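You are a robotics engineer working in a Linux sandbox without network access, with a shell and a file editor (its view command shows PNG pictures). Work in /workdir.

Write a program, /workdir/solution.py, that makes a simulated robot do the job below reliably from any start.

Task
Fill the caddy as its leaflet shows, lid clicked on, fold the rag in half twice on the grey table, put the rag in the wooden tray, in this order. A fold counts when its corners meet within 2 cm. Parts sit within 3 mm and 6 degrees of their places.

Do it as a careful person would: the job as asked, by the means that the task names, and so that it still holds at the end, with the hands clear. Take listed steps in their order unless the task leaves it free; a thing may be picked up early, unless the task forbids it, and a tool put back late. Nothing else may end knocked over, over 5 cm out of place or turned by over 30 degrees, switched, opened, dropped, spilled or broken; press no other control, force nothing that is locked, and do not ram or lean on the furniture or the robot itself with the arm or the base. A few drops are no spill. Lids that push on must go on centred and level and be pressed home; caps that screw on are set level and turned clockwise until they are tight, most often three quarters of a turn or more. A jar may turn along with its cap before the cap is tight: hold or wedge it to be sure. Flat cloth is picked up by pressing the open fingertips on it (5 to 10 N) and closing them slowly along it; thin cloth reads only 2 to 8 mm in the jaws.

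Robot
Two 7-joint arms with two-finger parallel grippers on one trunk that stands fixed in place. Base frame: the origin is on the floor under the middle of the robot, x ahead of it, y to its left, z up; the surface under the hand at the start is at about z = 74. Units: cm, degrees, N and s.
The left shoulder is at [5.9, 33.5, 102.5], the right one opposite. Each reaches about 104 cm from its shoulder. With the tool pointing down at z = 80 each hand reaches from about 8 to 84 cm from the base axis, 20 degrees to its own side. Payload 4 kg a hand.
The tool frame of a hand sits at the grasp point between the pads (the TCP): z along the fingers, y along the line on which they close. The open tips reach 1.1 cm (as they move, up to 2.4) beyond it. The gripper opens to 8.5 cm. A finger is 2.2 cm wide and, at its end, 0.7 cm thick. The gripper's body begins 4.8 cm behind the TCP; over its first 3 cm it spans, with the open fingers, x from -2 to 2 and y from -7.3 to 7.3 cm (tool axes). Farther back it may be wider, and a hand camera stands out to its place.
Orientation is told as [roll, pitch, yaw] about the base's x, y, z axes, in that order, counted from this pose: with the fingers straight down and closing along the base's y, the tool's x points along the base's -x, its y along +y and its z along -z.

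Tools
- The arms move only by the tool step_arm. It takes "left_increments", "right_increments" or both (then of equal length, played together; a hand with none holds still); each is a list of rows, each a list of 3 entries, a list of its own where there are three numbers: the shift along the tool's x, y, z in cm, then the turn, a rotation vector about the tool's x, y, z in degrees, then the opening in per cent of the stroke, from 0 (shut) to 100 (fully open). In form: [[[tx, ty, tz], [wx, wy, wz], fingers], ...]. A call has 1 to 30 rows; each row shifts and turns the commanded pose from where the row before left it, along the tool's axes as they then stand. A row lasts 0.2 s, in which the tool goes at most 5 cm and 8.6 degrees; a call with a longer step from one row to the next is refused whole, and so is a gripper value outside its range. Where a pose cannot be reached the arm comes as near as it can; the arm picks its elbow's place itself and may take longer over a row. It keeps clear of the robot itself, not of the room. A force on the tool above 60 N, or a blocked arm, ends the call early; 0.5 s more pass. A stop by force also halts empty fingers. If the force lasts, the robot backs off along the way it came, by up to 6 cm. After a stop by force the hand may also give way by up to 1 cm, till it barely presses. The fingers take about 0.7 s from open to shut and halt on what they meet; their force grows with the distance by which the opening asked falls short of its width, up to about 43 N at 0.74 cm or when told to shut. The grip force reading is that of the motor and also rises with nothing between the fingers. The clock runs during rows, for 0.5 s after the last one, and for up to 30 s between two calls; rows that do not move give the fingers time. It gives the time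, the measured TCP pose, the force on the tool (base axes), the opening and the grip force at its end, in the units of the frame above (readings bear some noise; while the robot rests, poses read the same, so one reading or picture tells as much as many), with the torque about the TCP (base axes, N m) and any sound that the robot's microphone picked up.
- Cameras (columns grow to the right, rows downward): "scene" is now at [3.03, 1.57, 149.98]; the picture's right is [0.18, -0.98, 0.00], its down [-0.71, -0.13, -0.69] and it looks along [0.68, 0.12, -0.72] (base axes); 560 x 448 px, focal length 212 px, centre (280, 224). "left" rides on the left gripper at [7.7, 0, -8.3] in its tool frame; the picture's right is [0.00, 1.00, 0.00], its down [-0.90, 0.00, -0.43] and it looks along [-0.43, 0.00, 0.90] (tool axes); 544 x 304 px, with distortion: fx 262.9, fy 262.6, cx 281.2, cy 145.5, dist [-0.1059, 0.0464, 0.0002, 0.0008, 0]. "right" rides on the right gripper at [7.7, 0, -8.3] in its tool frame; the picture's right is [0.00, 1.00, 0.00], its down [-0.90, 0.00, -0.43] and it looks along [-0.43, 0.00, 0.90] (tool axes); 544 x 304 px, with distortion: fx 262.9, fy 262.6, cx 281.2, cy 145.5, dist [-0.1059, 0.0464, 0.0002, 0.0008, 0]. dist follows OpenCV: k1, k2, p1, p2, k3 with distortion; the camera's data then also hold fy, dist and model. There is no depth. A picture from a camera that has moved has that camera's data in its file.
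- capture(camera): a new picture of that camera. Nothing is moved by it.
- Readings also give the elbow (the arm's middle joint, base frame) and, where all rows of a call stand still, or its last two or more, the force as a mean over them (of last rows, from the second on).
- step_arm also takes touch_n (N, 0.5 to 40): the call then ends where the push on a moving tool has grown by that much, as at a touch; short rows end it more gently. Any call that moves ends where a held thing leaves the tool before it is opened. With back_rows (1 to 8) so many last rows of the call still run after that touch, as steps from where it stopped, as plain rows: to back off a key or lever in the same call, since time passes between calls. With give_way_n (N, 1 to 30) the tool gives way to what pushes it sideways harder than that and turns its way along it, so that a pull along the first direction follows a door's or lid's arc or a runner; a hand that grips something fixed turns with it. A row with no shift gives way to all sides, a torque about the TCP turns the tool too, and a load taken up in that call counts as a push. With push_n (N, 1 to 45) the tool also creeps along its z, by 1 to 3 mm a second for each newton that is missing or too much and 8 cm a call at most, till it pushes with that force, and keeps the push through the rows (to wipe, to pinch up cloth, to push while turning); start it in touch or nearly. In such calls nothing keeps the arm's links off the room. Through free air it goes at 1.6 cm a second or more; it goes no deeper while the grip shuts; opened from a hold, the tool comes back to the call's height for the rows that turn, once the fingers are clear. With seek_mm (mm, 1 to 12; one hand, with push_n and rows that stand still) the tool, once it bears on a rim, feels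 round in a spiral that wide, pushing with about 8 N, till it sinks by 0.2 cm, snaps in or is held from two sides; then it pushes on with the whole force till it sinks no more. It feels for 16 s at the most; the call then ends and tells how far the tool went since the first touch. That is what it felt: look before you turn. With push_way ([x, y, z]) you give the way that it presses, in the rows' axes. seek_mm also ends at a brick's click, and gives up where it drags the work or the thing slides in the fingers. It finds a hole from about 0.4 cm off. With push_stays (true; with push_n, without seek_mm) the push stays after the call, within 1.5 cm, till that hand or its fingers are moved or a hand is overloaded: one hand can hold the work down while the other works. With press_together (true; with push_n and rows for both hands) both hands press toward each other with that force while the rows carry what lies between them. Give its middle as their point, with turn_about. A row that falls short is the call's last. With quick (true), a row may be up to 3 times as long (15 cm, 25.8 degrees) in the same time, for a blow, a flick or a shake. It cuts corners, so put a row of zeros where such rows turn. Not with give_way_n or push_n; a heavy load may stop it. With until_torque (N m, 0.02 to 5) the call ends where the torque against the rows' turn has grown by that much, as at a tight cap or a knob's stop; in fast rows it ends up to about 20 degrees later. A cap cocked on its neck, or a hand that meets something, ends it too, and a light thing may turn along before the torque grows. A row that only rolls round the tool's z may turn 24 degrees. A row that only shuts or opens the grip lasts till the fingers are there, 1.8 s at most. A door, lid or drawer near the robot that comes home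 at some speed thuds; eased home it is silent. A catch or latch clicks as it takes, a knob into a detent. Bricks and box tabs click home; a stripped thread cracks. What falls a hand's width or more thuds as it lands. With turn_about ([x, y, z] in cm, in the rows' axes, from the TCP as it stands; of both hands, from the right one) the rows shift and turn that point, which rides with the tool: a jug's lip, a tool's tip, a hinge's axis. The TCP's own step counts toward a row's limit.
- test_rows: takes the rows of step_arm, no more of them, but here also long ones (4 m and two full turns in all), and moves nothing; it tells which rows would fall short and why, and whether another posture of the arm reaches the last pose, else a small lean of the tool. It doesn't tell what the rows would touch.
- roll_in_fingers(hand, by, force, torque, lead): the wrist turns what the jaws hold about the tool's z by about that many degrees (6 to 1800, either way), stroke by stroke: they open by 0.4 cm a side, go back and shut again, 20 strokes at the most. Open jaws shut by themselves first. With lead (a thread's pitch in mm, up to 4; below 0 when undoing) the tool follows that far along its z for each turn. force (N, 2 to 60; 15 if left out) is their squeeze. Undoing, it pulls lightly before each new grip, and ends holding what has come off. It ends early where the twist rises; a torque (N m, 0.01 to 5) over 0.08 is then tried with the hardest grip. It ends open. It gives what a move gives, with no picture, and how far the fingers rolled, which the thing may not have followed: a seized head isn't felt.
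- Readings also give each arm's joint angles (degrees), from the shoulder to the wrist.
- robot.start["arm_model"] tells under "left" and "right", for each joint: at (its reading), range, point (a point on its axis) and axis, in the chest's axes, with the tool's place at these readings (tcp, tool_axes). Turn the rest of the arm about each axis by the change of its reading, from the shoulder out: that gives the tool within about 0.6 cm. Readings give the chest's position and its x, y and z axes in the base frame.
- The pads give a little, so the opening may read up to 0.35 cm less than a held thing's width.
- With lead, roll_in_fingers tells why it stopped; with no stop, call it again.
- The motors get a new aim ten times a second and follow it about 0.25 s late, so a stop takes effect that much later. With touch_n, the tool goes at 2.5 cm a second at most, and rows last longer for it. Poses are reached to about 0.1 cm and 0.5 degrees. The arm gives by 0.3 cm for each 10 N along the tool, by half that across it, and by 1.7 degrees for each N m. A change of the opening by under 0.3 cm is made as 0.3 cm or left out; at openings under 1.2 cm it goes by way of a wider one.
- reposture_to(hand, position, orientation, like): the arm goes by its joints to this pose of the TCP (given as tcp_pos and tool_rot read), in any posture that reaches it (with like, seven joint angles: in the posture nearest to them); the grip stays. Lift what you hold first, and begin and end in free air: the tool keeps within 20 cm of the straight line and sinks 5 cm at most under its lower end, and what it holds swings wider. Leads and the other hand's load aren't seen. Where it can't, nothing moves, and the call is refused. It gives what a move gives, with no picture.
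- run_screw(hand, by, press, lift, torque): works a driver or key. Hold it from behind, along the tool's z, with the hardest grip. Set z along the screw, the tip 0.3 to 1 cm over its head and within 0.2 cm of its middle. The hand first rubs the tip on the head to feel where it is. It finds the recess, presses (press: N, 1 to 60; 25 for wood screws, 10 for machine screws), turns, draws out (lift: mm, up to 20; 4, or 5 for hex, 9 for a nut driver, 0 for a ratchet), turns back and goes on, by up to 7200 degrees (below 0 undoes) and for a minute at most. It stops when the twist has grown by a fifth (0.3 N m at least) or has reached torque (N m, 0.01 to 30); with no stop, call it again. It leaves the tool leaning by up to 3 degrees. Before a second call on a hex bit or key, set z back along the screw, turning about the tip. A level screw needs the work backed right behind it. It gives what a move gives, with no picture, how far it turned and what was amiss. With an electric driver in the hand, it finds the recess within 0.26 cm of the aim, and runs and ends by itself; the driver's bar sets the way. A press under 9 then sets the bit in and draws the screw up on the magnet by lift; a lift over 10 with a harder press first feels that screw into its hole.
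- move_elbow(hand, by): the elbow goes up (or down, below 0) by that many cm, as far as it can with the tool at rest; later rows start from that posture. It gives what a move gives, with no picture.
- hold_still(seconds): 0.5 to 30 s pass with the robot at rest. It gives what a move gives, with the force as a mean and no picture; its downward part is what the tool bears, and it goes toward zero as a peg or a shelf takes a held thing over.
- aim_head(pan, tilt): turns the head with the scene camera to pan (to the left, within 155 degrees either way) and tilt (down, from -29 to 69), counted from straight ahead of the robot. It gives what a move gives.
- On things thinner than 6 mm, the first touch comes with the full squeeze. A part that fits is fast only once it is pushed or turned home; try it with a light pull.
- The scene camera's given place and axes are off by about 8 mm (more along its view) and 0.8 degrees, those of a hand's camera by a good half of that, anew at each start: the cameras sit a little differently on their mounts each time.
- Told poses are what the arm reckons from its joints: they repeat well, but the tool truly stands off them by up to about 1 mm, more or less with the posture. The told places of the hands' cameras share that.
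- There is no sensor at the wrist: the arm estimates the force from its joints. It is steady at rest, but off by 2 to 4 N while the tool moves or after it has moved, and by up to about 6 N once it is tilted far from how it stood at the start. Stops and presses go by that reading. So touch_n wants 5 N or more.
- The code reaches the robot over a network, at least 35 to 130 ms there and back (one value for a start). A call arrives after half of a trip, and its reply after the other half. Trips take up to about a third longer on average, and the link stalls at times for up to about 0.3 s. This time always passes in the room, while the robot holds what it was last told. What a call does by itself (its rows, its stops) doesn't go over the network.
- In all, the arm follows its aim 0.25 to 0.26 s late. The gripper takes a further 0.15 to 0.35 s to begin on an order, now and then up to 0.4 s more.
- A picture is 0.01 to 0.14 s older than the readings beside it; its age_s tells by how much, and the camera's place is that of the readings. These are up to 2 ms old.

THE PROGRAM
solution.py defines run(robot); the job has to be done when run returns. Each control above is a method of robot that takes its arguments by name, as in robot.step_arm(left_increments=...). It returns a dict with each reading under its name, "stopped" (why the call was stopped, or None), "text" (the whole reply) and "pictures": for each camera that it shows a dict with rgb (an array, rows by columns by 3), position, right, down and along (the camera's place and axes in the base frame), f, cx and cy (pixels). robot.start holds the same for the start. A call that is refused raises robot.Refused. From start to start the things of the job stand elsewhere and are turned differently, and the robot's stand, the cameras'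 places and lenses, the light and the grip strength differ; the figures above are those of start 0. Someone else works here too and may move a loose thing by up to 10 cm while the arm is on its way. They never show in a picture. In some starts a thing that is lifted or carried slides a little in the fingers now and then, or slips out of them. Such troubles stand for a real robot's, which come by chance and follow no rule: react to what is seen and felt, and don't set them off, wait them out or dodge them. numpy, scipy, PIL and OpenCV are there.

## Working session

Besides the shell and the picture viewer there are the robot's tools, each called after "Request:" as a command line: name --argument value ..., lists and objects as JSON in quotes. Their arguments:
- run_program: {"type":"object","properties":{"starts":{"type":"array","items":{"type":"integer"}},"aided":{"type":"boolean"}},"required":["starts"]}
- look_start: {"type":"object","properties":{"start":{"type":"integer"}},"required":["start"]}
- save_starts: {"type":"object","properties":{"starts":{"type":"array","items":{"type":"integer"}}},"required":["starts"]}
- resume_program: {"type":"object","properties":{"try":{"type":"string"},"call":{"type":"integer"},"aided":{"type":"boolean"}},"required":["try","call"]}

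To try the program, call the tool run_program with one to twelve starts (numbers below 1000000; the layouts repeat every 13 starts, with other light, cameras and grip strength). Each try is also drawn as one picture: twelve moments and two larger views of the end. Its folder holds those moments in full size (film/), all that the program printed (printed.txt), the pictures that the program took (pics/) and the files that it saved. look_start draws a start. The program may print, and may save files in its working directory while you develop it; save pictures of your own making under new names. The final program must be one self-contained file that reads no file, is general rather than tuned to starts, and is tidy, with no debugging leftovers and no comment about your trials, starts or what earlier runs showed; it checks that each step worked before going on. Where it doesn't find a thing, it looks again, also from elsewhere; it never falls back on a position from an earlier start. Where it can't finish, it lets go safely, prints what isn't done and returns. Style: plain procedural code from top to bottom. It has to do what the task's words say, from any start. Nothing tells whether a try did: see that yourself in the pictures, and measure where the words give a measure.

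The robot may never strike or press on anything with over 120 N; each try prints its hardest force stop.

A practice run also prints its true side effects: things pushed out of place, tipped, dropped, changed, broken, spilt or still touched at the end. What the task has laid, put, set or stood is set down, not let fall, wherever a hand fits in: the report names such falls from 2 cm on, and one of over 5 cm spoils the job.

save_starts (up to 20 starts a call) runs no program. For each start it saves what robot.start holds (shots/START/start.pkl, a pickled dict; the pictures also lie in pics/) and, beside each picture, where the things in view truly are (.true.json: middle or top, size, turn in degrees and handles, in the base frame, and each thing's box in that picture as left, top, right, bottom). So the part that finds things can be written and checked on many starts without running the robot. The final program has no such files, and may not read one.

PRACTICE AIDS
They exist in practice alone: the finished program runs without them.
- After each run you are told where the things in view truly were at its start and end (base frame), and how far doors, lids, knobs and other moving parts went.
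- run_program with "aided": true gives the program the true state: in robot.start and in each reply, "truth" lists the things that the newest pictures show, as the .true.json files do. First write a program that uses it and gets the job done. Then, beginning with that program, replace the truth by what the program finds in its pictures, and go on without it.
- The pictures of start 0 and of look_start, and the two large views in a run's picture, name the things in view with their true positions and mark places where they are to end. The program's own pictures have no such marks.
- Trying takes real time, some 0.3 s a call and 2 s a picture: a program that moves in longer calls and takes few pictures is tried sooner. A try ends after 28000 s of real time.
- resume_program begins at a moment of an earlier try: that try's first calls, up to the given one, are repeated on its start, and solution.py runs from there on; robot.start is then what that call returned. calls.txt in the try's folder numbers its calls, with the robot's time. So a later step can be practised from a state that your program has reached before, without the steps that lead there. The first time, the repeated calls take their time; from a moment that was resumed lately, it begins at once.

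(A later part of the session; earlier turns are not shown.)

```bash
cd /workdir && cat cl6.py && cat main.py && cat mock.py && cat lg.sh && cat mont.py && cat kin.py && cat vis0.py
```

```text
EX=np.array([1.,0,0]);EY=np.array([0,1.,0]);HS=('left','right')
SH={'left':np.array([5.9,33.5,102.5]),'right':np.array([5.9,-33.5,102.5])}
def fit(h,p,R,lo=25.5,hi=69):
    for i in range(120):
        v=p-33.3*R[:,2]-SH[h];d=np.linalg.norm(v)
        if lo<=d<=hi: break
        ax=np.cross(R[:,2],v);R=about(ax/np.linalg.norm(ax),.5 if d>hi else -.5)@R
    return R
def tip(h):
    return CMD[h][0]+2.42*CMD[h][1][:,2]
def T_(h,p,R,g=0):
    p=np.array(p,float);R=fit(h,p,R);return (p-2.42*R[:,2],R,g)
def run_(st,L,**kw):
    q=[st(*x) for x in L];path({h:[k[h] for k in q] for h in q[0]},**kw)
def f1E(c,edge,yc,d=3.3,th=75,il=2.3,tl=15,tr=0):
    ex,ey,a=frame(c[3]-c[0]+c[2]-c[1]);c[:,2]=74
    home('left',[45,20,100],a+90);home('right',[45,-22,100],a+270)
    R={'left':down(a+90),'right':down(a+270)}
    G={'left':(c[0]+c[3])/2-il*ey-.1*ex,'right':(c[1]+c[2])/2+3*ey-.1*ex}
    ws=grab(G,R,4.5);C=c.mean(0)-.1*ex
    Z=about(UP,th);F=np.array([edge-d,yc,0])+Z@[13.5,-18.1,0];y=F[1]-9
    P=F-Z@[4,0,0]
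    def st(x,y,z,t,f):
        Q=about(UP,t-a);return {h:T_(h,np.array([x,y,74+z])+Q@(G[h]-C),Q@about(ey,f*(tl if h=='left' else tr))@R[h]) for h in G}
    run_(st,[(C[0]-4,C[1],9,a,0),(edge-2,y,16,0,0)],step=3)
    run_(st,[(edge-2,y,11,0,0),(edge+6,y,9,th*.3,0),(edge+12,y+1.5,7.5,th*.7,.3),(P[0],P[1],4.5,th,.7),(F[0],F[1],1.2,th,1)],step=2);show('laid',J=True)
    h='right';still({h:[28]*3})
    path({h:[(CMD[h][0]+UP*3,CMD[h][1],28)]},step=1)
    path({h:[(CMD[h][0]+UP*12-[6,8,0],CMD[h][1],28)]})
    c=rag('left')
    print('= fold1E',ws,Z.T@(c[0]-c[3]),Z.T@(c[1]-c[2]),S['top'],'corner',c[0]-[edge,yc,74],c[3]-[edge,yc,74])
    return c
def pad(L,R,w,n=UP,g=None):
    y=R[:,1]*np.sign(R[:,1]@n)
    return (np.array(L,float)-ext(w)*R[:,2]+y*w/2,R,pct(w if g is None else g))
def held(c,idx,h):
    p,R=pose(h);t=p+2.42*R[:,2]
    return ' '.join(str(R.T@(c[i]-t)) for i in idx)
def scoop(x,y,tau=48,w=8,low=-2.6,top=.2):
    h='right';Rf=lambda t:about(EX,t)@down(180)
    R=fit(h,np.array([x,y,74.]),Rf(tau),25)
    go({h:([x+12,y-12,96],180,pct(w))})
    path({h:[pad((x+2,y-6,86),Rf(20),w),pad((x,y-5,77),Rf(32),w),pad((x,y-4.5,74+low),Rf(38),w)]});show('down',[h],J=True)
    path({h:[pad((x,y-.5,74+low),R,w)]},step=2);snap(h)
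    path({h:[pad((x,y-.5,73),R,w),pad((x,y,74+top),R,w)]},step=.8);show('scooped',[h],J=True);snap(h)
    ws=[8,7,6,5,4,3,2.3,1.6,1,.5,0,0,0]
    path({h:[pad((x,y,74+top),R,ws[i],UP,ws[min(i+1,12)]) for i in range(13)]});show('shut',[h])
    return W(h)
def let_go(back,up=(.3,3)):
    L=tip('right');R=CMD['right'][1];pl=CMD['left']
    path({'right':[pad(L,R,w,UP,g) for w,g in((0,.8),(.8,1.6),(1.6,2.4),(2.4,2.4),(2.4,2.4))],'left':[(pl[0],pl[1],28)]*5})
    path({'right':[pad(L+back*2.5+up[0]*UP,R,2.4),pad(L+back*4.5+up[1]*UP,R,2.4)],'left':[(pl[0]+UP*2,pl[1],28),(pl[0]+UP*5,pl[1],28)]},step=.8)
    return L
def rep(tag,u,cam='right'):
    c=rag(cam);print('= '+tag,rel(c,u),'MAX',max(gaps(c)),S['top'],S['open']);return c
def f2F(c,edge,ye,tau=48,b=2,xg=2.2,th=75,hc=15,reach=21.5):
    P=(c[0]+c[3])/2;P[2]=74
    w=scoop(edge-xg,P[1]+b,tau);c=rag('right');o=f'= grip {w} {held(c,(0,3),"right")}'
    TR=tip('right');TR[2]=74;D=tip('left')-TR;D[2]=0
    Z=about(UP,th);u=Z@-EY;nv=Z@EX;O=np.array([edge,ye,74.]);B=np.array([u,nv,UP])
    def st(s,z,ta,lean,n=0):
        p=O+s*u+n*nv+z*UP
        return {'right':T_('right',p,about(EX,ta)@down(180)),'left':T_('left',p+D,Z@about(EX,-lean)@about(EY,12)@down(90))}
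    s0,n0,_=B@(TR-O)
    run_(st,[(s0,3,tau,0,n0),(s0+1,14,40,5,n0),(-3,35,30,10)],step=3);show('up',J=True)
    c=rag('right');f=lambda c,i:' '.join(str(B@(c[k]-O)) for k in i)
    print(o,'up',[W(h) for h in HS],held(c,(0,3),'right'),'tail',f(c,(1,2)))
    run_(st,[(-3,22,30,10),(8,hc+2,30,0),(reach,hc,30,0)],step=2.5);show('combed',J=True)
    c=rag('right');snap('left');snap('scene');print('= combed',f(c,(1,2)))
    E=B@((c[1]+c[2])/2-O);bu,bn,_=B@(TR-P)
    r=16-bu;sf=E[0]+bu+r;n=E[1]+bn
    run_(st,[(sf-r*np.sin(t),1.1+(r-.5)*np.cos(t),30+15*t/1.57,5*t/1.57,n) for t in np.radians([10,30,50,70,82,90])],step=1.5);show('laid',J=True)
    c=rag('right');print('= laid',f(c,(0,1,2,3)),'b %.1f %.1f'%(bu,bn));snap('left')
    L=let_go(-EY)
    path({'right':[T_('right',L-EY*12+16*UP+8*EX,down(180),28)],'left':[(CMD['left'][0]+UP*14+8*EX,down(90+th),28)]})
    c=rep('FOLD',u);snap('left')
    return c
def slide(c,edge,th=75,d=3.3,n=5):
    Z=about(UP,th);u=Z@-EY;nv=Z@EX;P=c.mean(0);P[2]=74;h='left';R=down(90+th);G=P+5*u+6.5*nv
    dx=edge-d-P[0]
    path({h:[(G+UP*10,R,90),(G+UP*2.8,R,90)]});still({h:[90]*8},push_n=n);show('press',[h])
    path({h:[(CMD[h][0]+dx*EX,R,90)]},step=.6,push_n=n);show('slid',[h])
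    path({h:[(CMD[h][0]+UP*14,R,90)]})
    c=rep('slid',u,'left');print('=   at',c.mean(0)-P-[dx,0,0])
    return c
def transfer(c,edge,T,th=75,tau=48,b=2,xg=2.2,w=5,th3=82):
    Z=about(UP,th);u=Z@-EY;nv=Z@EX;P=c.mean(0);P[2]=74
    G={'left':P+15.8*u+2.6*nv};R={'left':about(u,-10)@down(180+th)}
    go({'left':(G['left']+10*nv+20*UP,180+th,pct(w))})
    ws=scoop(edge-xg,P[1]+b,tau);c=rag('right');o=f'= grip {ws} {held(c,range(4),"right")}'
    ws=grab(G,R,w);snap('left')
    TR=tip('right');TR[2]=74;D=G['left']-TR-.7*u
    t=np.array(T['wooden tray']['top']);Z3=about(UP,th3);u3=Z3@-EY;n3=Z3@EX;F=t-7*u3-5*n3;F[2]=74
    def st(p,z,tt,ta,lean):
        Q=about(UP,tt-th);p=p+z*UP
        return {'right':T_('right',p,about(EX,ta)@down(180)),'left':T_('left',p+Q@D,about(EX,lean)@Q@R['left'])}
    run_(st,[(TR,3,th,tau,0),(TR+2*EX+5*EY,10,th,45,5),(TR+6*EX+9*EY,19,th3,40,10)],step=2.5);show('lifted',J=True)
    c=rag('right');snap('scene');print(o,ws,'up',[W(h) for h in HS],held(c,range(4),'right'))
    run_(st,[(F+14*n3,19,th3,55,20),(F+14*n3,14,th3,60,20),(F+10*n3,10,th3,55,20),(F+4*n3,5,th3,45,15),(F,1.7,th3,35,10)],step=2);show('in',J=True)
    rep('in',u3);snap('left')
    back=-CMD['right'][1][:,2]*[1,1,0];L=let_go(back/np.linalg.norm(back)*.7,(1.5,5))
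    path({'right':[T_('right',L-EY*20+18*UP,about(EX,20)@down(180),28)],'left':[(CMD['left'][0]+UP*14,CMD['left'][1],28)]})
    c=rep('TRAY',u3,'left');snap('right')
    return c
def run(robot):
    import os
    begin(robot);k=int(os.getcwd().split('start')[-1])
    s,c,T=which(robot)
    edge=T['grey table']['top'][0]-29;ty=T['grey table']['top'][1]
    print('== start',k)
    try:
        yc=np.clip(5,ty-7,ty+9)
        c=f1E(c,edge,yc);c=f2F(c,edge,np.clip(5,ty-5,ty+9)+1)
        if max(gaps(c))<3.5: c=slide(c,edge);c=transfer(c,edge,T)
    except Abort: snap('right');snap('scene')
import sys,os,pickle,json,runpy,copy,numpy as np
from scipy.spatial.transform import Rotation as Rot
R0=np.diag([-1.,1,-1])
class Refused(Exception): pass
class M:
    Refused=Refused
    def __init__(s,k):
        s.start=pickle.load(open(f'/workdir/shots/{k%13}/start.pkl','rb'))
        s.truth=json.load(open(f'/workdir/shots/{k%13}/pics/000_scene.true.json'))['things'];s.start['truth']=s.truth
        s.r=copy.deepcopy(s.start);s.r['text']='';s.r['stopped']=None
    def step_arm(s,**kw):
        n=set()
        for h in ('left','right'):
            rows=kw.get(h+'_increments')
            if rows is None: continue
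            json.dumps(rows);assert 1<=len(rows)<=30;n.add(len(rows))
            p=np.array(s.r[h+'_tcp_pos']);R=Rot.from_euler('xyz',s.r[h+'_tool_rot'],degrees=True).as_matrix()@R0
            for t,w,g in rows:
                q=3 if kw.get('quick') else 1
                assert np.linalg.norm(t)<=5*q and np.linalg.norm(w)<=8.6*q and 0<=g<=100,(t,w,g)
                p=p+R@t;R=R@Rot.from_rotvec(w,degrees=True).as_matrix()
            s.r[h+'_tcp_pos']=p.round(2).tolist();s.r[h+'_tool_rot']=Rot.from_matrix(R@R0).as_euler('xyz',degrees=True).round(1).tolist();s.r[h+'_width']=round(max(.4,g*.0852),2)
        assert len(n)==1
        s.r['clock']=round(s.r['clock']+.5+.2*n.pop(),1)
        return copy.copy(s.r)
    def reposture_to(s,hand,position,orientation,like=None):
        json.dumps([position,orientation,like]);s.r[hand+'_tcp_pos']=position;s.r[hand+'_tool_rot']=orientation
        if like: s.r[hand+'_joint angles']=like
        return copy.copy(s.r)
    def capture(s,camera): return copy.copy(s.r)
    def __getattr__(s,n): return lambda **kw: copy.copy(s.r)
for k in sys.argv[1:]:
    d=f'/tmp/mock_start{k}';os.makedirs(d,exist_ok=True);os.chdir(d)
    if os.path.exists('log.txt'): os.remove('log.txt')
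    m=M(int(k));runpy.run_path('/workdir/solution.py')['run'](m);print('mock ok',k,m.r['clock'])
#!/bin/bash
for d in $(ls -d runs/$1_start* | sort -t t -k3 -n); do grep -hE '^(=|!!)' $d/log.txt | cut -c1-${2:-170}; done
import sys,cv2,numpy as np
def mont(files,cols,out,scale=1):
    ims=[cv2.imread(f) if isinstance(f,str) else f for f in files]
    ims=[cv2.resize(i,None,fx=scale,fy=scale,interpolation=cv2.INTER_CUBIC) for i in ims]
    h=max(i.shape[0] for i in ims);w=max(i.shape[1] for i in ims)
    rows=(len(ims)+cols-1)//cols
    M=np.zeros((rows*h,cols*w,3),np.uint8)
    for k,i in enumerate(ims): M[k//cols*h:k//cols*h+i.shape[0],k%cols*w:k%cols*w+i.shape[1]]=i
    cv2.imwrite(out,M)
if __name__=='__main__':
    mont(sys.argv[4:],int(sys.argv[2]),sys.argv[1],float(sys.argv[3]))
import numpy as np,pickle
from scipy.spatial.transform import Rotation as Rot
M=pickle.load(open('/workdir/shots/0/start.pkl','rb'))['arm_model']
def fk(h,q):
    m=M[h];R=np.eye(3);t=np.zeros(3);pts=[]
    for i in range(7):
        p=np.array(m['point'][i]);pts.append(R@p+t)
        Ri=Rot.from_rotvec(np.array(m['axis'][i])*np.radians(q[i]-m['at'][i])).as_matrix()
        t=t+R@(p-Ri@p);R=R@Ri
    o=np.array([0,0,102.5])
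    return R@np.array(m['tcp'])+t+o,R@np.array(m['tool_axes']).T,np.array(pts)+o
if __name__=='__main__':
    np.set_printoptions(precision=1,suppress=True)
    print(fk('left',[-23.3, 30.5, -26.8, 86.3, 15.0, 66.3, 174.1]))
    print(fk('left',[0]*7));print(fk('right',[0]*7))
import numpy as np,cv2,pickle,json
np.set_printoptions(precision=2,suppress=True,linewidth=200)
def project(p,X):
    X=np.asarray(X,float);d=X-p['position'];z=d@p['along'];x=d@p['right']/z;y=d@p['down']/z
    if 'dist' in p:
        k1,k2,p1,p2,k3=p['dist'];r=x*x+y*y;s=1+k1*r+k2*r*r+k3*r**3
        x,y=x*s+2*p1*x*y+p2*(r+2*x*x),y*s+p1*(r+2*y*y)+2*p2*x*y
    return np.stack([p['f']*x+p['cx'],p.get('fy',p['f'])*y+p['cy']],-1)
def ortho(p,c,a,hx,hy,z,s):
    u=np.arange(-hy,hy,1/s);v=np.arange(-hx,hx,1/s);U,V=np.meshgrid(u,v)
    ex=np.array([np.cos(a),np.sin(a)]);ey=np.array([-ex[1],ex[0]])
    X=np.dstack([c[0]-V*ex[0]-U*ey[0],c[1]-V*ex[1]-U*ey[1],U*0+z])
    q=project(p,X).astype(np.float32)
    return cv2.remap(p['rgb'],q[...,0],q[...,1],cv2.INTER_CUBIC)
def loadpic(f):
    p={k:(np.array(v) if isinstance(v,list) else v) for k,v in json.load(open(f[:-4]+'.json')).items()}
    p['rgb']=cv2.imread(f)[...,::-1].copy();return p
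```

```bash
cd /workdir && python3 - <<'E'
import re
s=open('cl6.py').read()
s=s.replace("t=np.array(T['wooden tray']['top'])","t=np.array(T['wooden tray'].get('top') or T['wooden tray']['centre'])")
open('cl6.py','w').write(s)
E
cat lib2.py cloth.py cl2.py cl6.py main.py > solution.py && python3 mock.py 1 4 0 6
```

```text
mock ok 1 57.7
mock ok 4 57.2
mock ok 0 56.8
mock ok 6 58.3
```

View /workdir/start0/pics/000_scene.png

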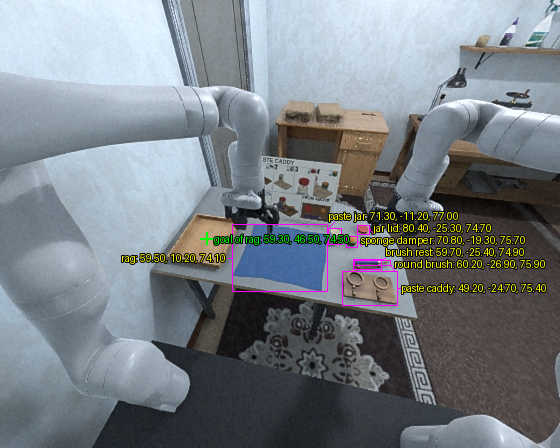

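Request:
run_program --starts '[6,4,1,0]' --aided true

```text
start 6: the program ran to its end; ended at 128 s after 62 calls; force stops 0; side effects: none; picture: runs/025_start6/film.png
truly, at the start (base frame, cm): paste caddy middle [34.9, -36.4, 75.4], turned -76.0 degrees; paste jar middle [56.5, -43.9, 77.0], turned 159.0 degrees; sponge damper middle [48.9, -49.3, 75.7], turned 84.0 degrees; round brush middle [51.8, -30.7, 75.9], turned -109.0 degrees; jar lid middle [70.3, -31.9, 74.7], turned -17.0 degrees; rag middle [46.5, -6.0, 74.1], its own corners [[30.4, 12.3, 74.1], [31.6, -23.9, 74.1], [61.6, -23.8, 74.1], [60.4, 12.5, 74.3]], 100% lying open; grey table top [55.3, -4.0, 74.0], turned -90.0 degrees; wooden tray top [44.3, 31.5, 74.5], turned -90.0 degrees; brush rest middle [52.1, -29.2, 74.9], turned -109.0 degrees; leaflet middle [72.6, 1.4, 87.3], turned -87.0 degrees
truly, at the end (base frame, cm): paste caddy middle [34.9, -36.4, 75.4], turned -76.0 degrees; paste jar middle [56.5, -43.9, 77.0], turned 159.0 degrees; sponge damper middle [48.9, -49.3, 75.7], turned 84.0 degrees; round brush middle [51.8, -30.7, 75.9], turned -109.0 degrees; jar lid middle [70.3, -31.9, 74.7], turned -17.0 degrees; rag middle [45.5, 30.7, 75.0], its own corners [[36.8, 23.5, 74.9], [37.4, 23.7, 74.6], [36.6, 24.0, 74.6], [36.8, 24.1, 74.8]], 26% lying open; grey table top [55.3, -4.0, 74.0], turned -90.0 degrees; wooden tray top [44.4, 31.8, 74.5], turned -90.0 degrees; wooden tray middle [44.4, 31.8, 75.5], turned -90.0 degrees; leaflet middle [72.6, 1.4, 87.3], turned -87.0 degrees; brush rest middle [52.1, -29.2, 74.9], turned -109.0 degrees

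start 4: the program ran to its end; ended at 52 s after 15 calls; force stops 1, the hardest at 60 N; side effects: paste rag is still touched; picture: runs/025_start4/film.png
truly, at the start (base frame, cm): paste caddy middle [37.7, -38.2, 75.4], turned 91.0 degrees; paste jar middle [52.9, -26.2, 77.0], turned 166.0 degrees; sponge damper middle [58.3, -37.6, 75.7], turned -145.0 degrees; round brush middle [50.0, -41.5, 75.9], turned -89.0 degrees; jar lid middle [68.3, -46.8, 74.7], turned -25.0 degrees; rag middle [51.4, -1.0, 74.1], its own corners [[34.8, 16.9, 74.1], [37.0, -19.3, 74.1], [67.1, -18.3, 74.1], [64.8, 17.8, 74.3]], 100% lying open; grey table top [60.3, -4.0, 74.0], turned -90.0 degrees; wooden tray top [49.3, 31.5, 74.5], turned -90.0 degrees; brush rest middle [49.8, -40.0, 74.9], turned -89.0 degrees
truly, at the end (base frame, cm): paste caddy middle [37.7, -38.2, 75.4], turned 91.0 degrees; paste jar middle [52.9, -26.2, 77.0], turned 166.0 degrees; round brush middle [50.0, -41.5, 75.9], turned -89.0 degrees; rag middle [47.7, 7.6, 74.3], its own corners [[28.0, 4.8, 73.8], [63.0, -3.2, 74.3], [63.9, -3.0, 74.1], [28.7, 5.1, 73.8]], 52% lying open; grey table top [60.3, -4.0, 74.0], turned -90.0 degrees; wooden tray middle [49.3, 31.5, 75.5], turned -90.0 degrees

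start 1: the program ran to its end; ended at 124 s after 62 calls; force stops 0; side effects: none; picture: runs/025_start1/film.png
truly, at the start (base frame, cm): paste caddy middle [46.6, -33.9, 75.4], turned 108.0 degrees; paste jar middle [66.6, -29.0, 77.0], turned 3.0 degrees; sponge damper middle [69.1, -39.9, 75.7], turned -18.0 degrees; round brush middle [59.5, -38.5, 75.9], turned -86.0 degrees; jar lid middle [70.6, -48.4, 74.7], turned 173.0 degrees; rag middle [56.9, -2.7, 74.1], its own corners [[40.3, 15.1, 74.1], [42.6, -21.0, 74.1], [72.6, -19.9, 74.1], [70.3, 16.2, 74.3]], 100% lying open; grey table top [65.3, -4.0, 74.0], turned -90.0 degrees; wooden tray top [54.3, 31.5, 74.5], turned -90.0 degrees; brush rest middle [59.2, -37.1, 74.9], turned -86.0 degrees; wooden tray middle [54.3, 31.5, 75.5], turned -90.0 degrees; leaflet middle [83.3, -3.4, 87.3], turned -89.0 degrees
truly, at the end (base frame, cm): paste caddy middle [46.6, -33.9, 75.4], turned 108.0 degrees; paste jar middle [66.6, -29.0, 77.0], turned 3.0 degrees; sponge damper middle [69.1, -39.9, 75.7], turned -18.0 degrees; round brush middle [59.5, -38.5, 75.9], turned -86.0 degrees; jar lid middle [70.6, -48.4, 74.7], turned 173.0 degrees; rag middle [56.9, 31.8, 75.4], its own corners [[47.3, 24.4, 74.8], [64.8, 34.5, 74.7], [45.9, 24.9, 74.6], [47.1, 25.2, 74.8]], 26% lying open; grey table top [65.3, -4.0, 74.0], turned -90.0 degrees; wooden tray top [54.6, 32.2, 74.5], turned -91.0 degrees; wooden tray middle [54.6, 32.2, 75.5], turned -91.0 degrees; light switch rocker middle [81.0, 47.4, 119.3], turned to 7.0 degrees (shut -7.0, open 7.0); leaflet middle [83.3, -3.4, 87.3], turned -89.0 degrees
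truly, parts that move: light switch rocker turns from -7 (shut) to 7 (open) degrees: 7 at the start, 7 to 7 on the way, 7 at the end

start 0: the program ran to its end; ended at 121 s after 63 calls; force stops 0; side effects: none; picture: runs/025_start0/film.png
truly, at the start (base frame, cm): paste caddy middle [49.2, -24.7, 75.4], turned -88.0 degrees; paste jar middle [71.3, -11.2, 77.0], turned 64.0 degrees; sponge damper middle [70.8, -19.3, 75.7], turned -79.0 degrees; round brush middle [60.2, -26.9, 75.9], turned -76.0 degrees; jar lid middle [80.4, -25.3, 74.7], turned -108.0 degrees; rag middle [59.5, 10.2, 74.1], its own corners [[44.0, 29.0, 74.1], [44.1, -7.2, 74.1], [74.1, -8.0, 74.1], [74.0, 28.2, 74.3]], 100% lying open; grey table top [70.3, 11.0, 74.0], turned -90.0 degrees; wooden tray top [59.3, 46.5, 74.5], turned -90.0 degrees; brush rest middle [59.7, -25.4, 74.9], turned -76.0 degrees
truly, at the end (base frame, cm): paste caddy middle [49.2, -24.7, 75.4], turned -88.0 degrees; paste jar middle [71.3, -11.2, 77.0], turned 64.0 degrees; sponge damper middle [70.8, -19.3, 75.7], turned -79.0 degrees; round brush middle [60.2, -26.9, 75.9], turned -76.0 degrees; rag middle [61.8, 46.2, 75.4], its own corners [[50.3, 39.7, 74.8], [69.9, 53.5, 74.7], [51.4, 40.1, 74.6], [50.7, 40.3, 74.7]], 26% lying open; grey table top [70.3, 11.0, 74.0], turned -90.0 degrees; wooden tray top [59.3, 46.4, 74.5], turned -90.0 degrees; wooden tray middle [59.3, 46.4, 75.5], turned -90.0 degrees; light switch rocker middle [86.0, 62.3, 119.3], turned to 7.0 degrees (shut -7.0, open 7.0); leaflet middle [88.9, 11.3, 87.3], turned -91.0 degrees
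truly, parts that move: light switch rocker turns from -7 (shut) to 7 (open) degrees: 7 at the start, 7 to 7 on the way, 7 at the end
```

```bash
cd /workdir && ./lg.sh 025 300
```

```text
== start 0
= fold1E [0.24, 0.2] [-0.3  0.7  0.1] [-0.5  0.8  0.2] 76.2 corner [-3.2 -0.2 -0.1] [-2.5 -0.1 -0.2]
= grip 0.2 [-0.4  0.  -3. ] [ 0.4  0.  -2.5] up [0.24, 0.2] [-0.4 -0.  -2.9] [ 0.4 -0.  -2.4] tail [-0.2 -0.1  3.8] [-0.8  0.6  3. ]
= combed [ 3.  -0.5  0.1] [1.1 0.4 0.1]
= laid [ 2.3 -0.   3.2] [ 3.7 -0.6  0.1] [1.7 0.2 0.1] [2.9 0.5 2.8] b 0.1 2.1
= FOLD (-1.2 -0.2 +0.4) (+1.7 -0.4 -0.4) (-0.2 +0.3 -0.4) (-0.4 +0.3 +0.4) MAX 3.0 76.5 0.27
= slid (-1.4 -0.0 -0.5) (+1.8 -0.5 +0.7) (+0.1 +0.3 +0.1) (-0.5 +0.3 -0.4) MAX 3.5 76.1 0.27
=   at [ 0.2  0.4 -0.6]
= grip 0.36 [-2.3 -0.1 -2.2] [ 0.9  2.4 -2.4] [-0.3  0.1 -2.1] [-1.4  0.  -1.9] [0.76] up [0.36, 0.36] [-2.3 -0.1 -2.1] [16.5 11.9  9.3] [-0.3  0.1 -2. ] [-1.4  0.1 -1.8]
= in (-5.2 -3.8 +0.7) (+13.2 +11.0 -1.9) (-3.7 -3.7 +0.6) (-4.4 -3.6 +0.5) MAX 23.8 78.6 0.25
= TRAY (-4.7 -4.4 +0.1) (+12.8 +12.0 +0.0) (-3.7 -3.8 -0.1) (-4.4 -3.7 +0.0) MAX 24.0 78.6 0.26
== start 1
= fold1E [0.36, 0.4] [-0.4  0.6  0. ] [-0.5  0.9  0.2] 76.4 corner [-3.2  0.1 -0.2] [-2.5  0.3 -0.2]
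= grip 0.24 [ 0.  -0.  -3.3] [ 0.6  0.  -2.6] up [0.24, 0.24] [-0.  -0.  -3.1] [ 0.7  0.  -2.6] tail [0.6 1.2 3.7] [-2.4  1.5  3.2]
= combed [3.8 0.9 0.1] [2.3 0.8 0.3]
= laid [3.6 0.8 3.1] [4.7 0.7 0.1] [3.3 0.4 0.2] [4.2 1.3 2.7] b 0.1 2.1
= FOLD (-0.6 -0.3 +0.2) (+1.2 +0.2 -0.1) (-0.3 -0.2 -0.1) (-0.3 +0.4 +0.1) MAX 1.8 77.9 0.26
= slid (-0.6 -0.3 +0.1) (+1.1 +0.2 +0.1) (-0.2 -0.2 -0.2) (-0.4 +0.4 +0.0) MAX 1.8 78.0 0.26
=   at [ 0.2  0.  -0.1]
= grip 0.72 [-1.  -0.2 -3.3] [ 1.2  0.4 -2.6] [-0.4 -0.  -2.8] [-0.6  0.  -2.5] [1.27] up [1.2, 0.24] [ 1. -0. -3.] [17.4 13.6  8. ] [-0.2  0.  -2.8] [ 0.8 -0.  -2.3]
= in (-3.5 -2.8 +1.0) (+12.2 +8.3 -2.2) (-4.8 -2.9 +0.7) (-3.8 -2.6 +0.4) MAX 20.6 78.1 0.24
= TRAY (-3.5 -3.4 +0.1) (+12.4 +9.1 -0.0) (-5.0 -3.1 -0.1) (-3.8 -2.6 +0.1) MAX 21.2 78.0 0.26
== start 4
= fold1E [0.25, 0.25] [-0.4  0.5  0. ] [-0.4  0.8  0.2] 76.2 corner [-3.2 -0.2 -0.2] [-2.6  0.1 -0.2]
!! stopped in row 8 (right hand): the force on the tool passed its limit at 60 N (the readings are from after the stop); the commanded pose is now the measured one ['stopped in row 8 (right hand): the force on the tool passed its limit at 60 N (the readings are from after the']
== start 6
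= fold1E [0.26, 0.2] [-0.4  0.5  0.1] [-0.4  0.7  0.2] 76.1 corner [-3.4 -0.1 -0.2] [-2.8  0.2 -0.3]
= grip 0.23 [ 0.  -0.1 -3.2] [ 0.5  0.1 -2.6] up [0.26, 0.23] [ 0.  -0.  -3.2] [ 0.4 -0.  -2.5] tail [-1.   0.3  3.9] [-1.1 -0.5  3.4]
= combed [ 4.1 -0.   0.1] [3.1 0.2 0.2]
= laid [4.6 0.2 3.5] [ 4.8 -0.3  0.1] [ 3.8 -0.   0.2] [5.  0.7 3. ] b 0.4 2.2
= FOLD (-0.4 -0.2 +0.3) (+0.8 -0.2 -0.2) (-0.2 +0.0 -0.2) (-0.2 +0.4 +0.0) MAX 1.2 77.3 0.26
= slid (-0.5 -0.2 +0.0) (+0.9 -0.2 -0.0) (-0.1 +0.0 -0.0) (-0.3 +0.4 +0.0) MAX 1.5 77.2 0.27
=   at [ 0.3  0.1 -0. ]
= grip 0.4 [-0.7 -0.2 -3.5] [ 1.2  0.2 -3.2] [-0.2  0.1 -2.9] [-0.4  0.  -2.6] [0.53] up [0.43, 0.36] [-0.6 -0.1 -3.4] [ 1.3  0.1 -3.1] [-0.1  0.1 -2.8] [-0.3 -0.  -2.7]
= in (-0.6 -0.2 +0.4) (+1.2 +0.0 -0.0) (-0.2 +0.0 -0.1) (-0.4 +0.2 -0.2) MAX 1.8 78.7 0.23
= TRAY (-0.1 -0.3 +0.2) (+0.5 -0.1 -0.1) (-0.3 +0.1 -0.1) (-0.1 +0.3 +0.1) MAX 0.9 77.5 0.26
```

View /workdir/runs/025_start1/film.png

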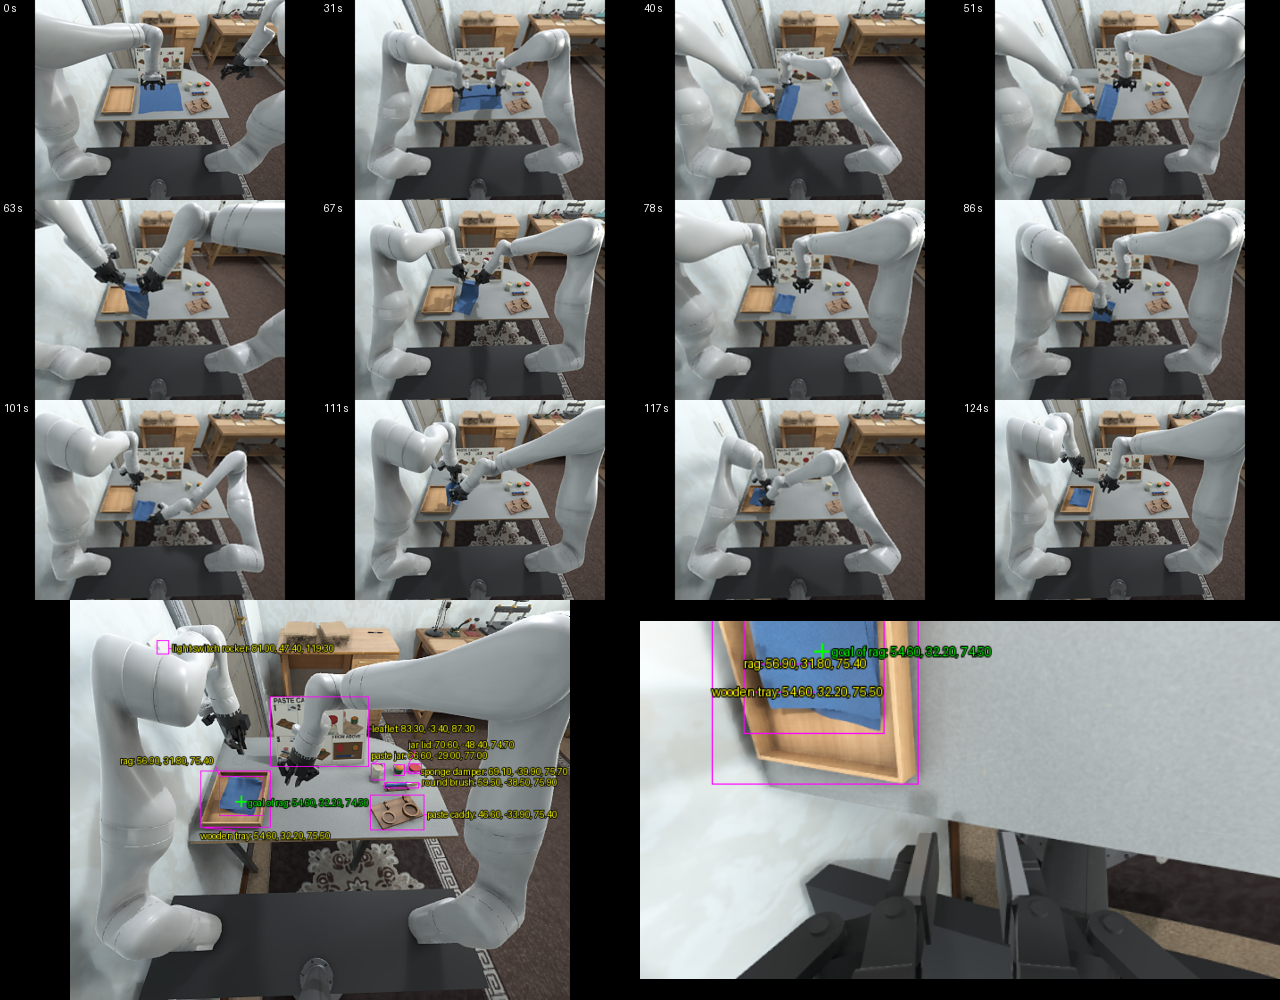

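```bash
cd /workdir && cat runs/025_start4/log.txt | cut -c1-330; ls runs/025_start6/pics runs/025_start4/pics; cat runs/025_start6/log.txt | cut -c1-300
```

```text
== start 4
  above t=17.8 | l [49.75 15.06 77.1] [0.2 -0.1 92.0] F[-1.1 1.1 0.2] w4.54 0.1 J[22 43 -1 100 1 37 65] e[33 23 133] | r [51.82 -15.8 77.08] [-0.2 -0.1 -88.2] F[-0.2 -0.7 -0.2] w4.54 0.0 J[20 44 -2 97 2 39 70] e[34 -24 133] 
  push t=20.1 | l [49.8 15.05 76.31] [0.0 0.0 92.0] F[-0.7 0.4 6.6] w4.57 0.5 | r [51.88 -15.81 76.22] [-0.1 -0.1 -88.2] F[-1.5 -1.8 7.7] w4.57 1.6 
  shut t=29.7 | l [49.83 14.98 76.57] [0.0 -0.1 91.8] F[-1.4 1.7 8.2] w0.25 44.2 | r [51.93 -15.79 76.49] [0.3 0.2 -88.1] F[-0.2 -0.4 5.9] w0.25 17.0 
  laid t=38.3 | l [33.73 17.53 77.31] [15.1 0.2 164.8] F[1.0 1.8 1.3] w0.22 45.3 J[6 34 -11 132 -34 17 33] e[29 31 137] | r [63.4 9.75 77.36] [4.9 -4.1 -15.2] F[0.2 0.0 -1.1] w0.25 17.2 J[31 68 -19 43 20 65 120] e[40 -14 118] 
  rag  [[28.1 4.8 73.8] [63.1 -3.3 74.3] [64.0 -3.1 74.1] [28.7 5.1 73.8]] top 76.2 0.52 [0.7, 0.9, 35.9, 36.2, 36.8, 35.4]
= fold1E [0.25, 0.25] [-0.4  0.5  0. ] [-0.4  0.8  0.2] 76.2 corner [-3.2 -0.2 -0.2] [-2.6  0.1 -0.2]
!! stopped in row 8 (right hand): the force on the tool passed its limit at 60 N (the readings are from after the stop); the commanded pose is now the measured one ['stopped in row 8 (right hand): the force on the tool passed its limit at 60 N (the readings are from after the']
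  !! t=51.8 | l [33.68 17.53 77.36] [15.0 0.2 164.7] F[-1.0 0.2 -0.5] w0.22 44.6 J[6 34 -11 132 -34 17 32] e[29 31 138] | r [29.25 4.57 75.7] [-37.5 0.1 -179.9] F[0.0 -0.4 0.4] w8.14 0.0 J[2 64 -54 134 -29 -27 4] e[44 -32 122] ['stopped in row 8 (right hand): the force on the tool passed its limit at 60 N (the readings are from 
runs/025_start4/pics:
000_left.json
000_left.png
000_right.json
000_right.png
000_scene.json
000_scene.png
015_left.json
015_left.png
019_right.json
019_right.png
020_scene.json
020_scene.png

runs/025_start6/pics:
000_left.json
000_left.png
000_right.json
000_right.png
000_scene.json
000_scene.png
014_left.json
014_left.png
020_right.json
020_right.png
022_right.json
022_right.png
025_right.json
025_right.png
027_right.json
027_right.png
030_right.json
030_right.png
031_left.json
031_left.png
032_scene.json
032_scene.png
034_right.json
034_right.png
035_left.json
035_left.png
040_right.json
040_right.png
041_left.json
041_left.png
048_left.json
048_left.png
054_right.json
054_right.png
057_right.json
057_right.png
059_right.json
059_right.png
065_left.json
065_left.png
067_right.json
067_right.png
068_scene.json
068_scene.png
070_right.json
070_right.png
071_left.json
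071_left.png
076_left.json
076_left.png
077_right.json
077_right.png
== start 6
  above t=17.3 | l [45.35 10.09 77.07] [0.1 0.0 90.2] F[-0.2 0.4 0.9] w4.52 0.1 J[29 42 -1 104 1 34 59] e[31 20 134] | r [46.45 -20.83 77.06] [-0.1 0.2 -89.5] F[-0.7 0.5 0.6] w4.52 0.1 J[16 39 -1 111 1 30 73] e[32 -26 135] 
  push t=19.4 | l [45.36 10.08 76.25] [0.0 0.0 90.2] F[-1.6 2.0 8.2] w4.55 1.0 | r [46.48 -20.85 76.3] [0.0 0.2 -89.5] F[-1.0 -0.3 8.3] w4.55 1.1 
  shut t=29.8 | l [45.45 10.02 76.54] [-0.2 -0.1 90.1] F[-0.6 -0.1 7.0] w0.26 6.3 | r [46.53 -20.78 76.54] [0.3 0.2 -89.7] F[0.0 1.2 6.7] w0.2 38.4 
  laid t=39.3 | l [28.67 17.61 77.23] [14.9 0.0 164.8] F[2.3 -1.0 1.7] w0.26 5.5 J[3 34 -19 141 -35 8 32] e[29 32 138] | r [58.69 9.87 77.33] [-0.2 0.1 -15.0] F[-1.0 0.9 1.7] w0.2 38.8 J[32 68 -21 43 21 71 117] e[39 -13 118] 
  rag  [[22.9 4.9 73.8] [57.9 -3.5 74.3] [58.7 -3.3 74.1] [23.5 5.2 73.7]] top 76.1 0.52 [0.7, 0.8, 36.0, 36.2, 36.7, 35.5]
= fold1E [0.26, 0.2] [-0.4  0.5  0.1] [-0.4  0.7  0.2] 76.1 corner [-3.4 -0.1 -0.2] [-2.8  0.2 -0.3]
  down t=52.9 | r [24.02 4.86 74.93] [-37.9 -0.2 179.4] F[-3.0 0.7 -2.0] w8.05 0.0 J[12 63 -48 140 -16 -38 -16] e[43 -26 122] 
  scooped t=55.4 | r [24.1 8.78 78.13] [-47.6 -0.2 -179.8] F[0.0 0.7 -0.5] w8.05 0.1 J[9 68 -53 140 -8 -41 -17] e[44 -28 119] 
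  shut t=59.0 | r [24.19 5.36 76.03] [-48.1 -0.3 -179.5] F[-0.9 3.7 2.2] w0.23 39.3 
  rag  [[24.2 4.8 76.6] [57.9 -3.5 74.3] [58.7 -3.3 74.1] [24.7 5.2 76.1]] top 76.8 0.51 [0.8, 0.8, 34.8, 35.1, 35.5, 34.4]
  up t=62.3 | l [27.39 17.29 111.04] [12.3 9.9 165.0] F[1.5 -2.4 -2.3] w0.26 5.9 J[20 -16 -2 110 -12 75 -4] e[-5 38 143] | r [23.46 5.66 111.19] [-30.1 0.2 -179.9] F[0.5 5.2 -0.3] w0.23 39.2 J[-12 -2 -61 103 -26 57 -39] e[3 -33 144] 
  rag  [[23.5 5.3 111.9] [25.4 6.5 77.9] [25.1 5.8 77.4] [23.9 5.6 111.3]] top 112.0 0.09 [0.8, 0.9, 34.1, 33.9, 34.5, 33.4]
= grip 0.23 [ 0.  -0.1 -3.2] [ 0.5  0.1 -2.6] up [0.26, 0.23] [ 0.  -0.  -3.2] [ 0.4 -0.  -2.5] tail [-1.   0.3  3.9] [-1.1 -0.5  3.4]
  combed t=66.3 | l [51.75 10.76 91.42] [11.8 0.1 164.8] F[0.0 -4.0 -0.9] w0.26 6.6 J[20 33 2 88 -15 60 5] e[28 26 138] | r [47.0 -0.69 91.12] [-30.1 0.1 -179.8] F[0.3 4.1 0.4] w0.23 39.0 J[-8 39 -48 101 3 35 -30] e[32 -38 135] 
  rag  [[47.1 -1.0 91.9] [30.3 4.9 74.1] [29.4 5.4 74.2] [47.6 -0.8 91.3]] top 91.9 0.33 [0.8, 1.0, 25.2, 25.7, 25.8, 25.1]
= combed [ 4.1 -0.   0.1] [3.1 0.2 0.2]
  laid t=71.3 | l [35.26 17.7 77.52] [12.1 4.8 165.1] F[0.7 -3.5 0.6] w0.26 6.4 J[6 33 -13 134 -29 10 26] e[29 31 138] | r [30.78 5.53 76.92] [-44.8 0.0 180.0] F[0.3 4.7 0.6] w0.23 39.2 J[2 61 -45 133 7 -25 -28] e[43 -32 123] 
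  rag  [[30.8 5.0 77.5] [30.9 4.5 74.1] [30.0 5.0 74.2] [31.3 5.4 77.0]] top 77.6 0.26 [0.8, 1.0, 3.4, 3.1, 3.4, 3.1]
= laid [4.6 0.2 3.5] [ 4.8 -0.3  0.1] [ 3.8 -0.   0.2] [5.  0.7 3. ] b 0.4 2.2
  rag  [[29.8 4.5 74.6] [30.9 4.2 74.1] [30.0 4.7 74.1] [30.1 5.0 74.3]] top 77.3 0.26 [0.7, 1.0, 1.2, 0.4, 0.6, 1.1]
= FOLD (-0.4 -0.2 +0.3) (+0.8 -0.2 -0.2) (-0.2 +0.0 -0.2) (-0.2 +0.4 +0.0) MAX 1.2 77.3 0.26
  press t=82.8 | l [36.88 9.86 75.75] [0.0 0.1 165.0] F[-1.1 -0.2 4.5] w7.75 1.4 
  slid t=86.5 | l [29.98 9.85 75.75] [-0.1 0.5 165.3] F[2.7 -1.0 4.3] w7.72 1.0 
  rag  [[22.7 4.6 74.0] [24.1 4.2 73.9] [23.2 4.7 73.9] [23.1 5.1 74.0]] top 77.2 0.27 [0.6, 1.0, 1.5, 0.4, 0.5, 1.3]
= slid (-0.5 -0.2 +0.0) (+0.9 -0.2 -0.0) (-0.1 +0.0 -0.0) (-0.3 +0.4 +0.0) MAX 1.5 77.2 0.27
=   at [ 0.3  0.1 -0. ]
  down t=94.8 | r [23.99 4.49 74.95] [-37.9 -0.1 179.7] F[-1.6 -0.2 1.1] w7.99 0.1 J[21 56 -34 141 4 -36 -40] e[39 -21 126] 
  scooped t=97.3 | r [24.06 8.38 78.07] [-47.6 -0.8 -179.5] F[-2.0 -0.1 -0.3] w7.99 0.1 J[17 59 -38 140 12 -40 -42] e[40 -23 125] 
  shut t=100.8 | r [24.08 4.98 76.25] [-48.5 -0.3 -179.1] F[-1.1 3.2 7.7] w0.4 38.4 
  rag  [[23.4 4.3 77.1] [25.3 4.3 76.6] [23.9 4.6 76.5] [23.7 4.8 76.4]] top 77.4 0.25 [0.9, 1.4, 2.0, 0.3, 0.8, 1.7]
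  above t=102.8 | l [39.31 3.5 77.27] [0.2 -9.8 -105.2] F[0.3 -1.4 0.8] w4.95 0.0 J[44 40 13 111 -35 31 -79] e[26 15 135] 
  push t=104.9 | l [39.31 3.32 76.54] [0.1 -9.8 -105.1] F[0.8 0.5 7.3] w5.02 1.5 
  shut t=113.3 | l [39.03 3.32 76.94] [-0.1 -10.0 -104.9] F[-1.6 1.4 7.3] w0.53 6.6 
  lifted t=116.1 | l [45.11 14.11 95.43] [-1.4 -0.2 -98.0] F[-1.0 -0.4 -0.6] w0.43 4.6 J[46 24 30 96 -14 65 -94] e[19 21 141] | r [30.24 14.36 94.35] [-39.0 -0.5 179.7] F[0.1 0.0 -1.3] w0.36 39.3 J[13 31 -50 114 2 12 -54] e[27 -29 139] 
  rag  [[29.6 13.8 95.2] [31.5 13.8 94.8] [30.1 14.0 94.6] [29.9 14.2 94.6]] top 95.3 0.15 [0.8, 1.4, 1.9, 0.3, 0.8, 1.7]
= grip 0.4 [-0.7 -0.2 -3.5] [ 1.2  0.2 -3.2] [-0.2  0.1 -2.9] [-0.4  0.  -2.6] [0.53] up [0.43, 0.36] [-0.6 -0.1 -3.4] [ 1.3  0.1 -3.1] [-0.1  0.1 -2.8] [-0.3 -0.  -2.7]
  in t=122.3 | l [51.69 25.81 78.03] [-1.6 0.3 -98.0] F[-1.7 1.5 0.3] w0.49 5.1 J[24 43 22 101 -22 42 -71] e[33 22 133] | r [36.84 26.12 77.69] [-35.4 0.1 -179.9] F[3.7 0.9 2.4] w0.36 38.9 J[36 56 -28 92 1 8 -48] e[34 -13 126] 
  rag  [[36.3 25.6 78.6] [38.1 25.6 78.2] [36.7 25.8 78.1] [36.5 26.0 78.0]] top 78.7 0.23 [0.7, 1.4, 1.8, 0.3, 0.7, 1.7]
= in (-0.6 -0.2 +0.4) (+1.2 +0.0 -0.0) (-0.2 +0.0 -0.1) (-0.4 +0.2 -0.2) MAX 1.8 78.7 0.23
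  rag  [[36.8 23.5 74.9] [37.4 23.7 74.6] [36.6 24.0 74.6] [36.8 24.1 74.8]] top 77.5 0.26 [0.6, 0.9, 0.7, 0.3, 0.6, 0.7]
= TRAY (-0.1 -0.3 +0.2) (+0.5 -0.1 -0.1) (-0.3 +0.1 -0.1) (-0.1 +0.3 +0.1) MAX 0.9 77.5 0.26
```

```bash
cd /workdir && P=runs/025_start6/pics; python3 mont.py v/a.png 3 0.9 $P/014_left.png $P/020_right.png $P/022_right.png $P/025_right.png $P/035_left.png $P/040_right.png $P/041_left.png $P/048_left.png $P/054_right.png $P/057_right.png $P/071_left.png $P/076_left.png; P=runs/025_start4; python3 mont.py v/b.png 2 1 $P/pics/019_right.png $P/pics/020_scene.png $(ls $P/film/*.png | tail -2); ls $P/film
```

```text
00_0s.png
01_16s.png
02_16s.png
03_30s.png
04_38s.png
05_38s.png
06_44s.png
07_44s.png
08_49s.png
09_52s.png
10_52s.png
11_52s.png
```

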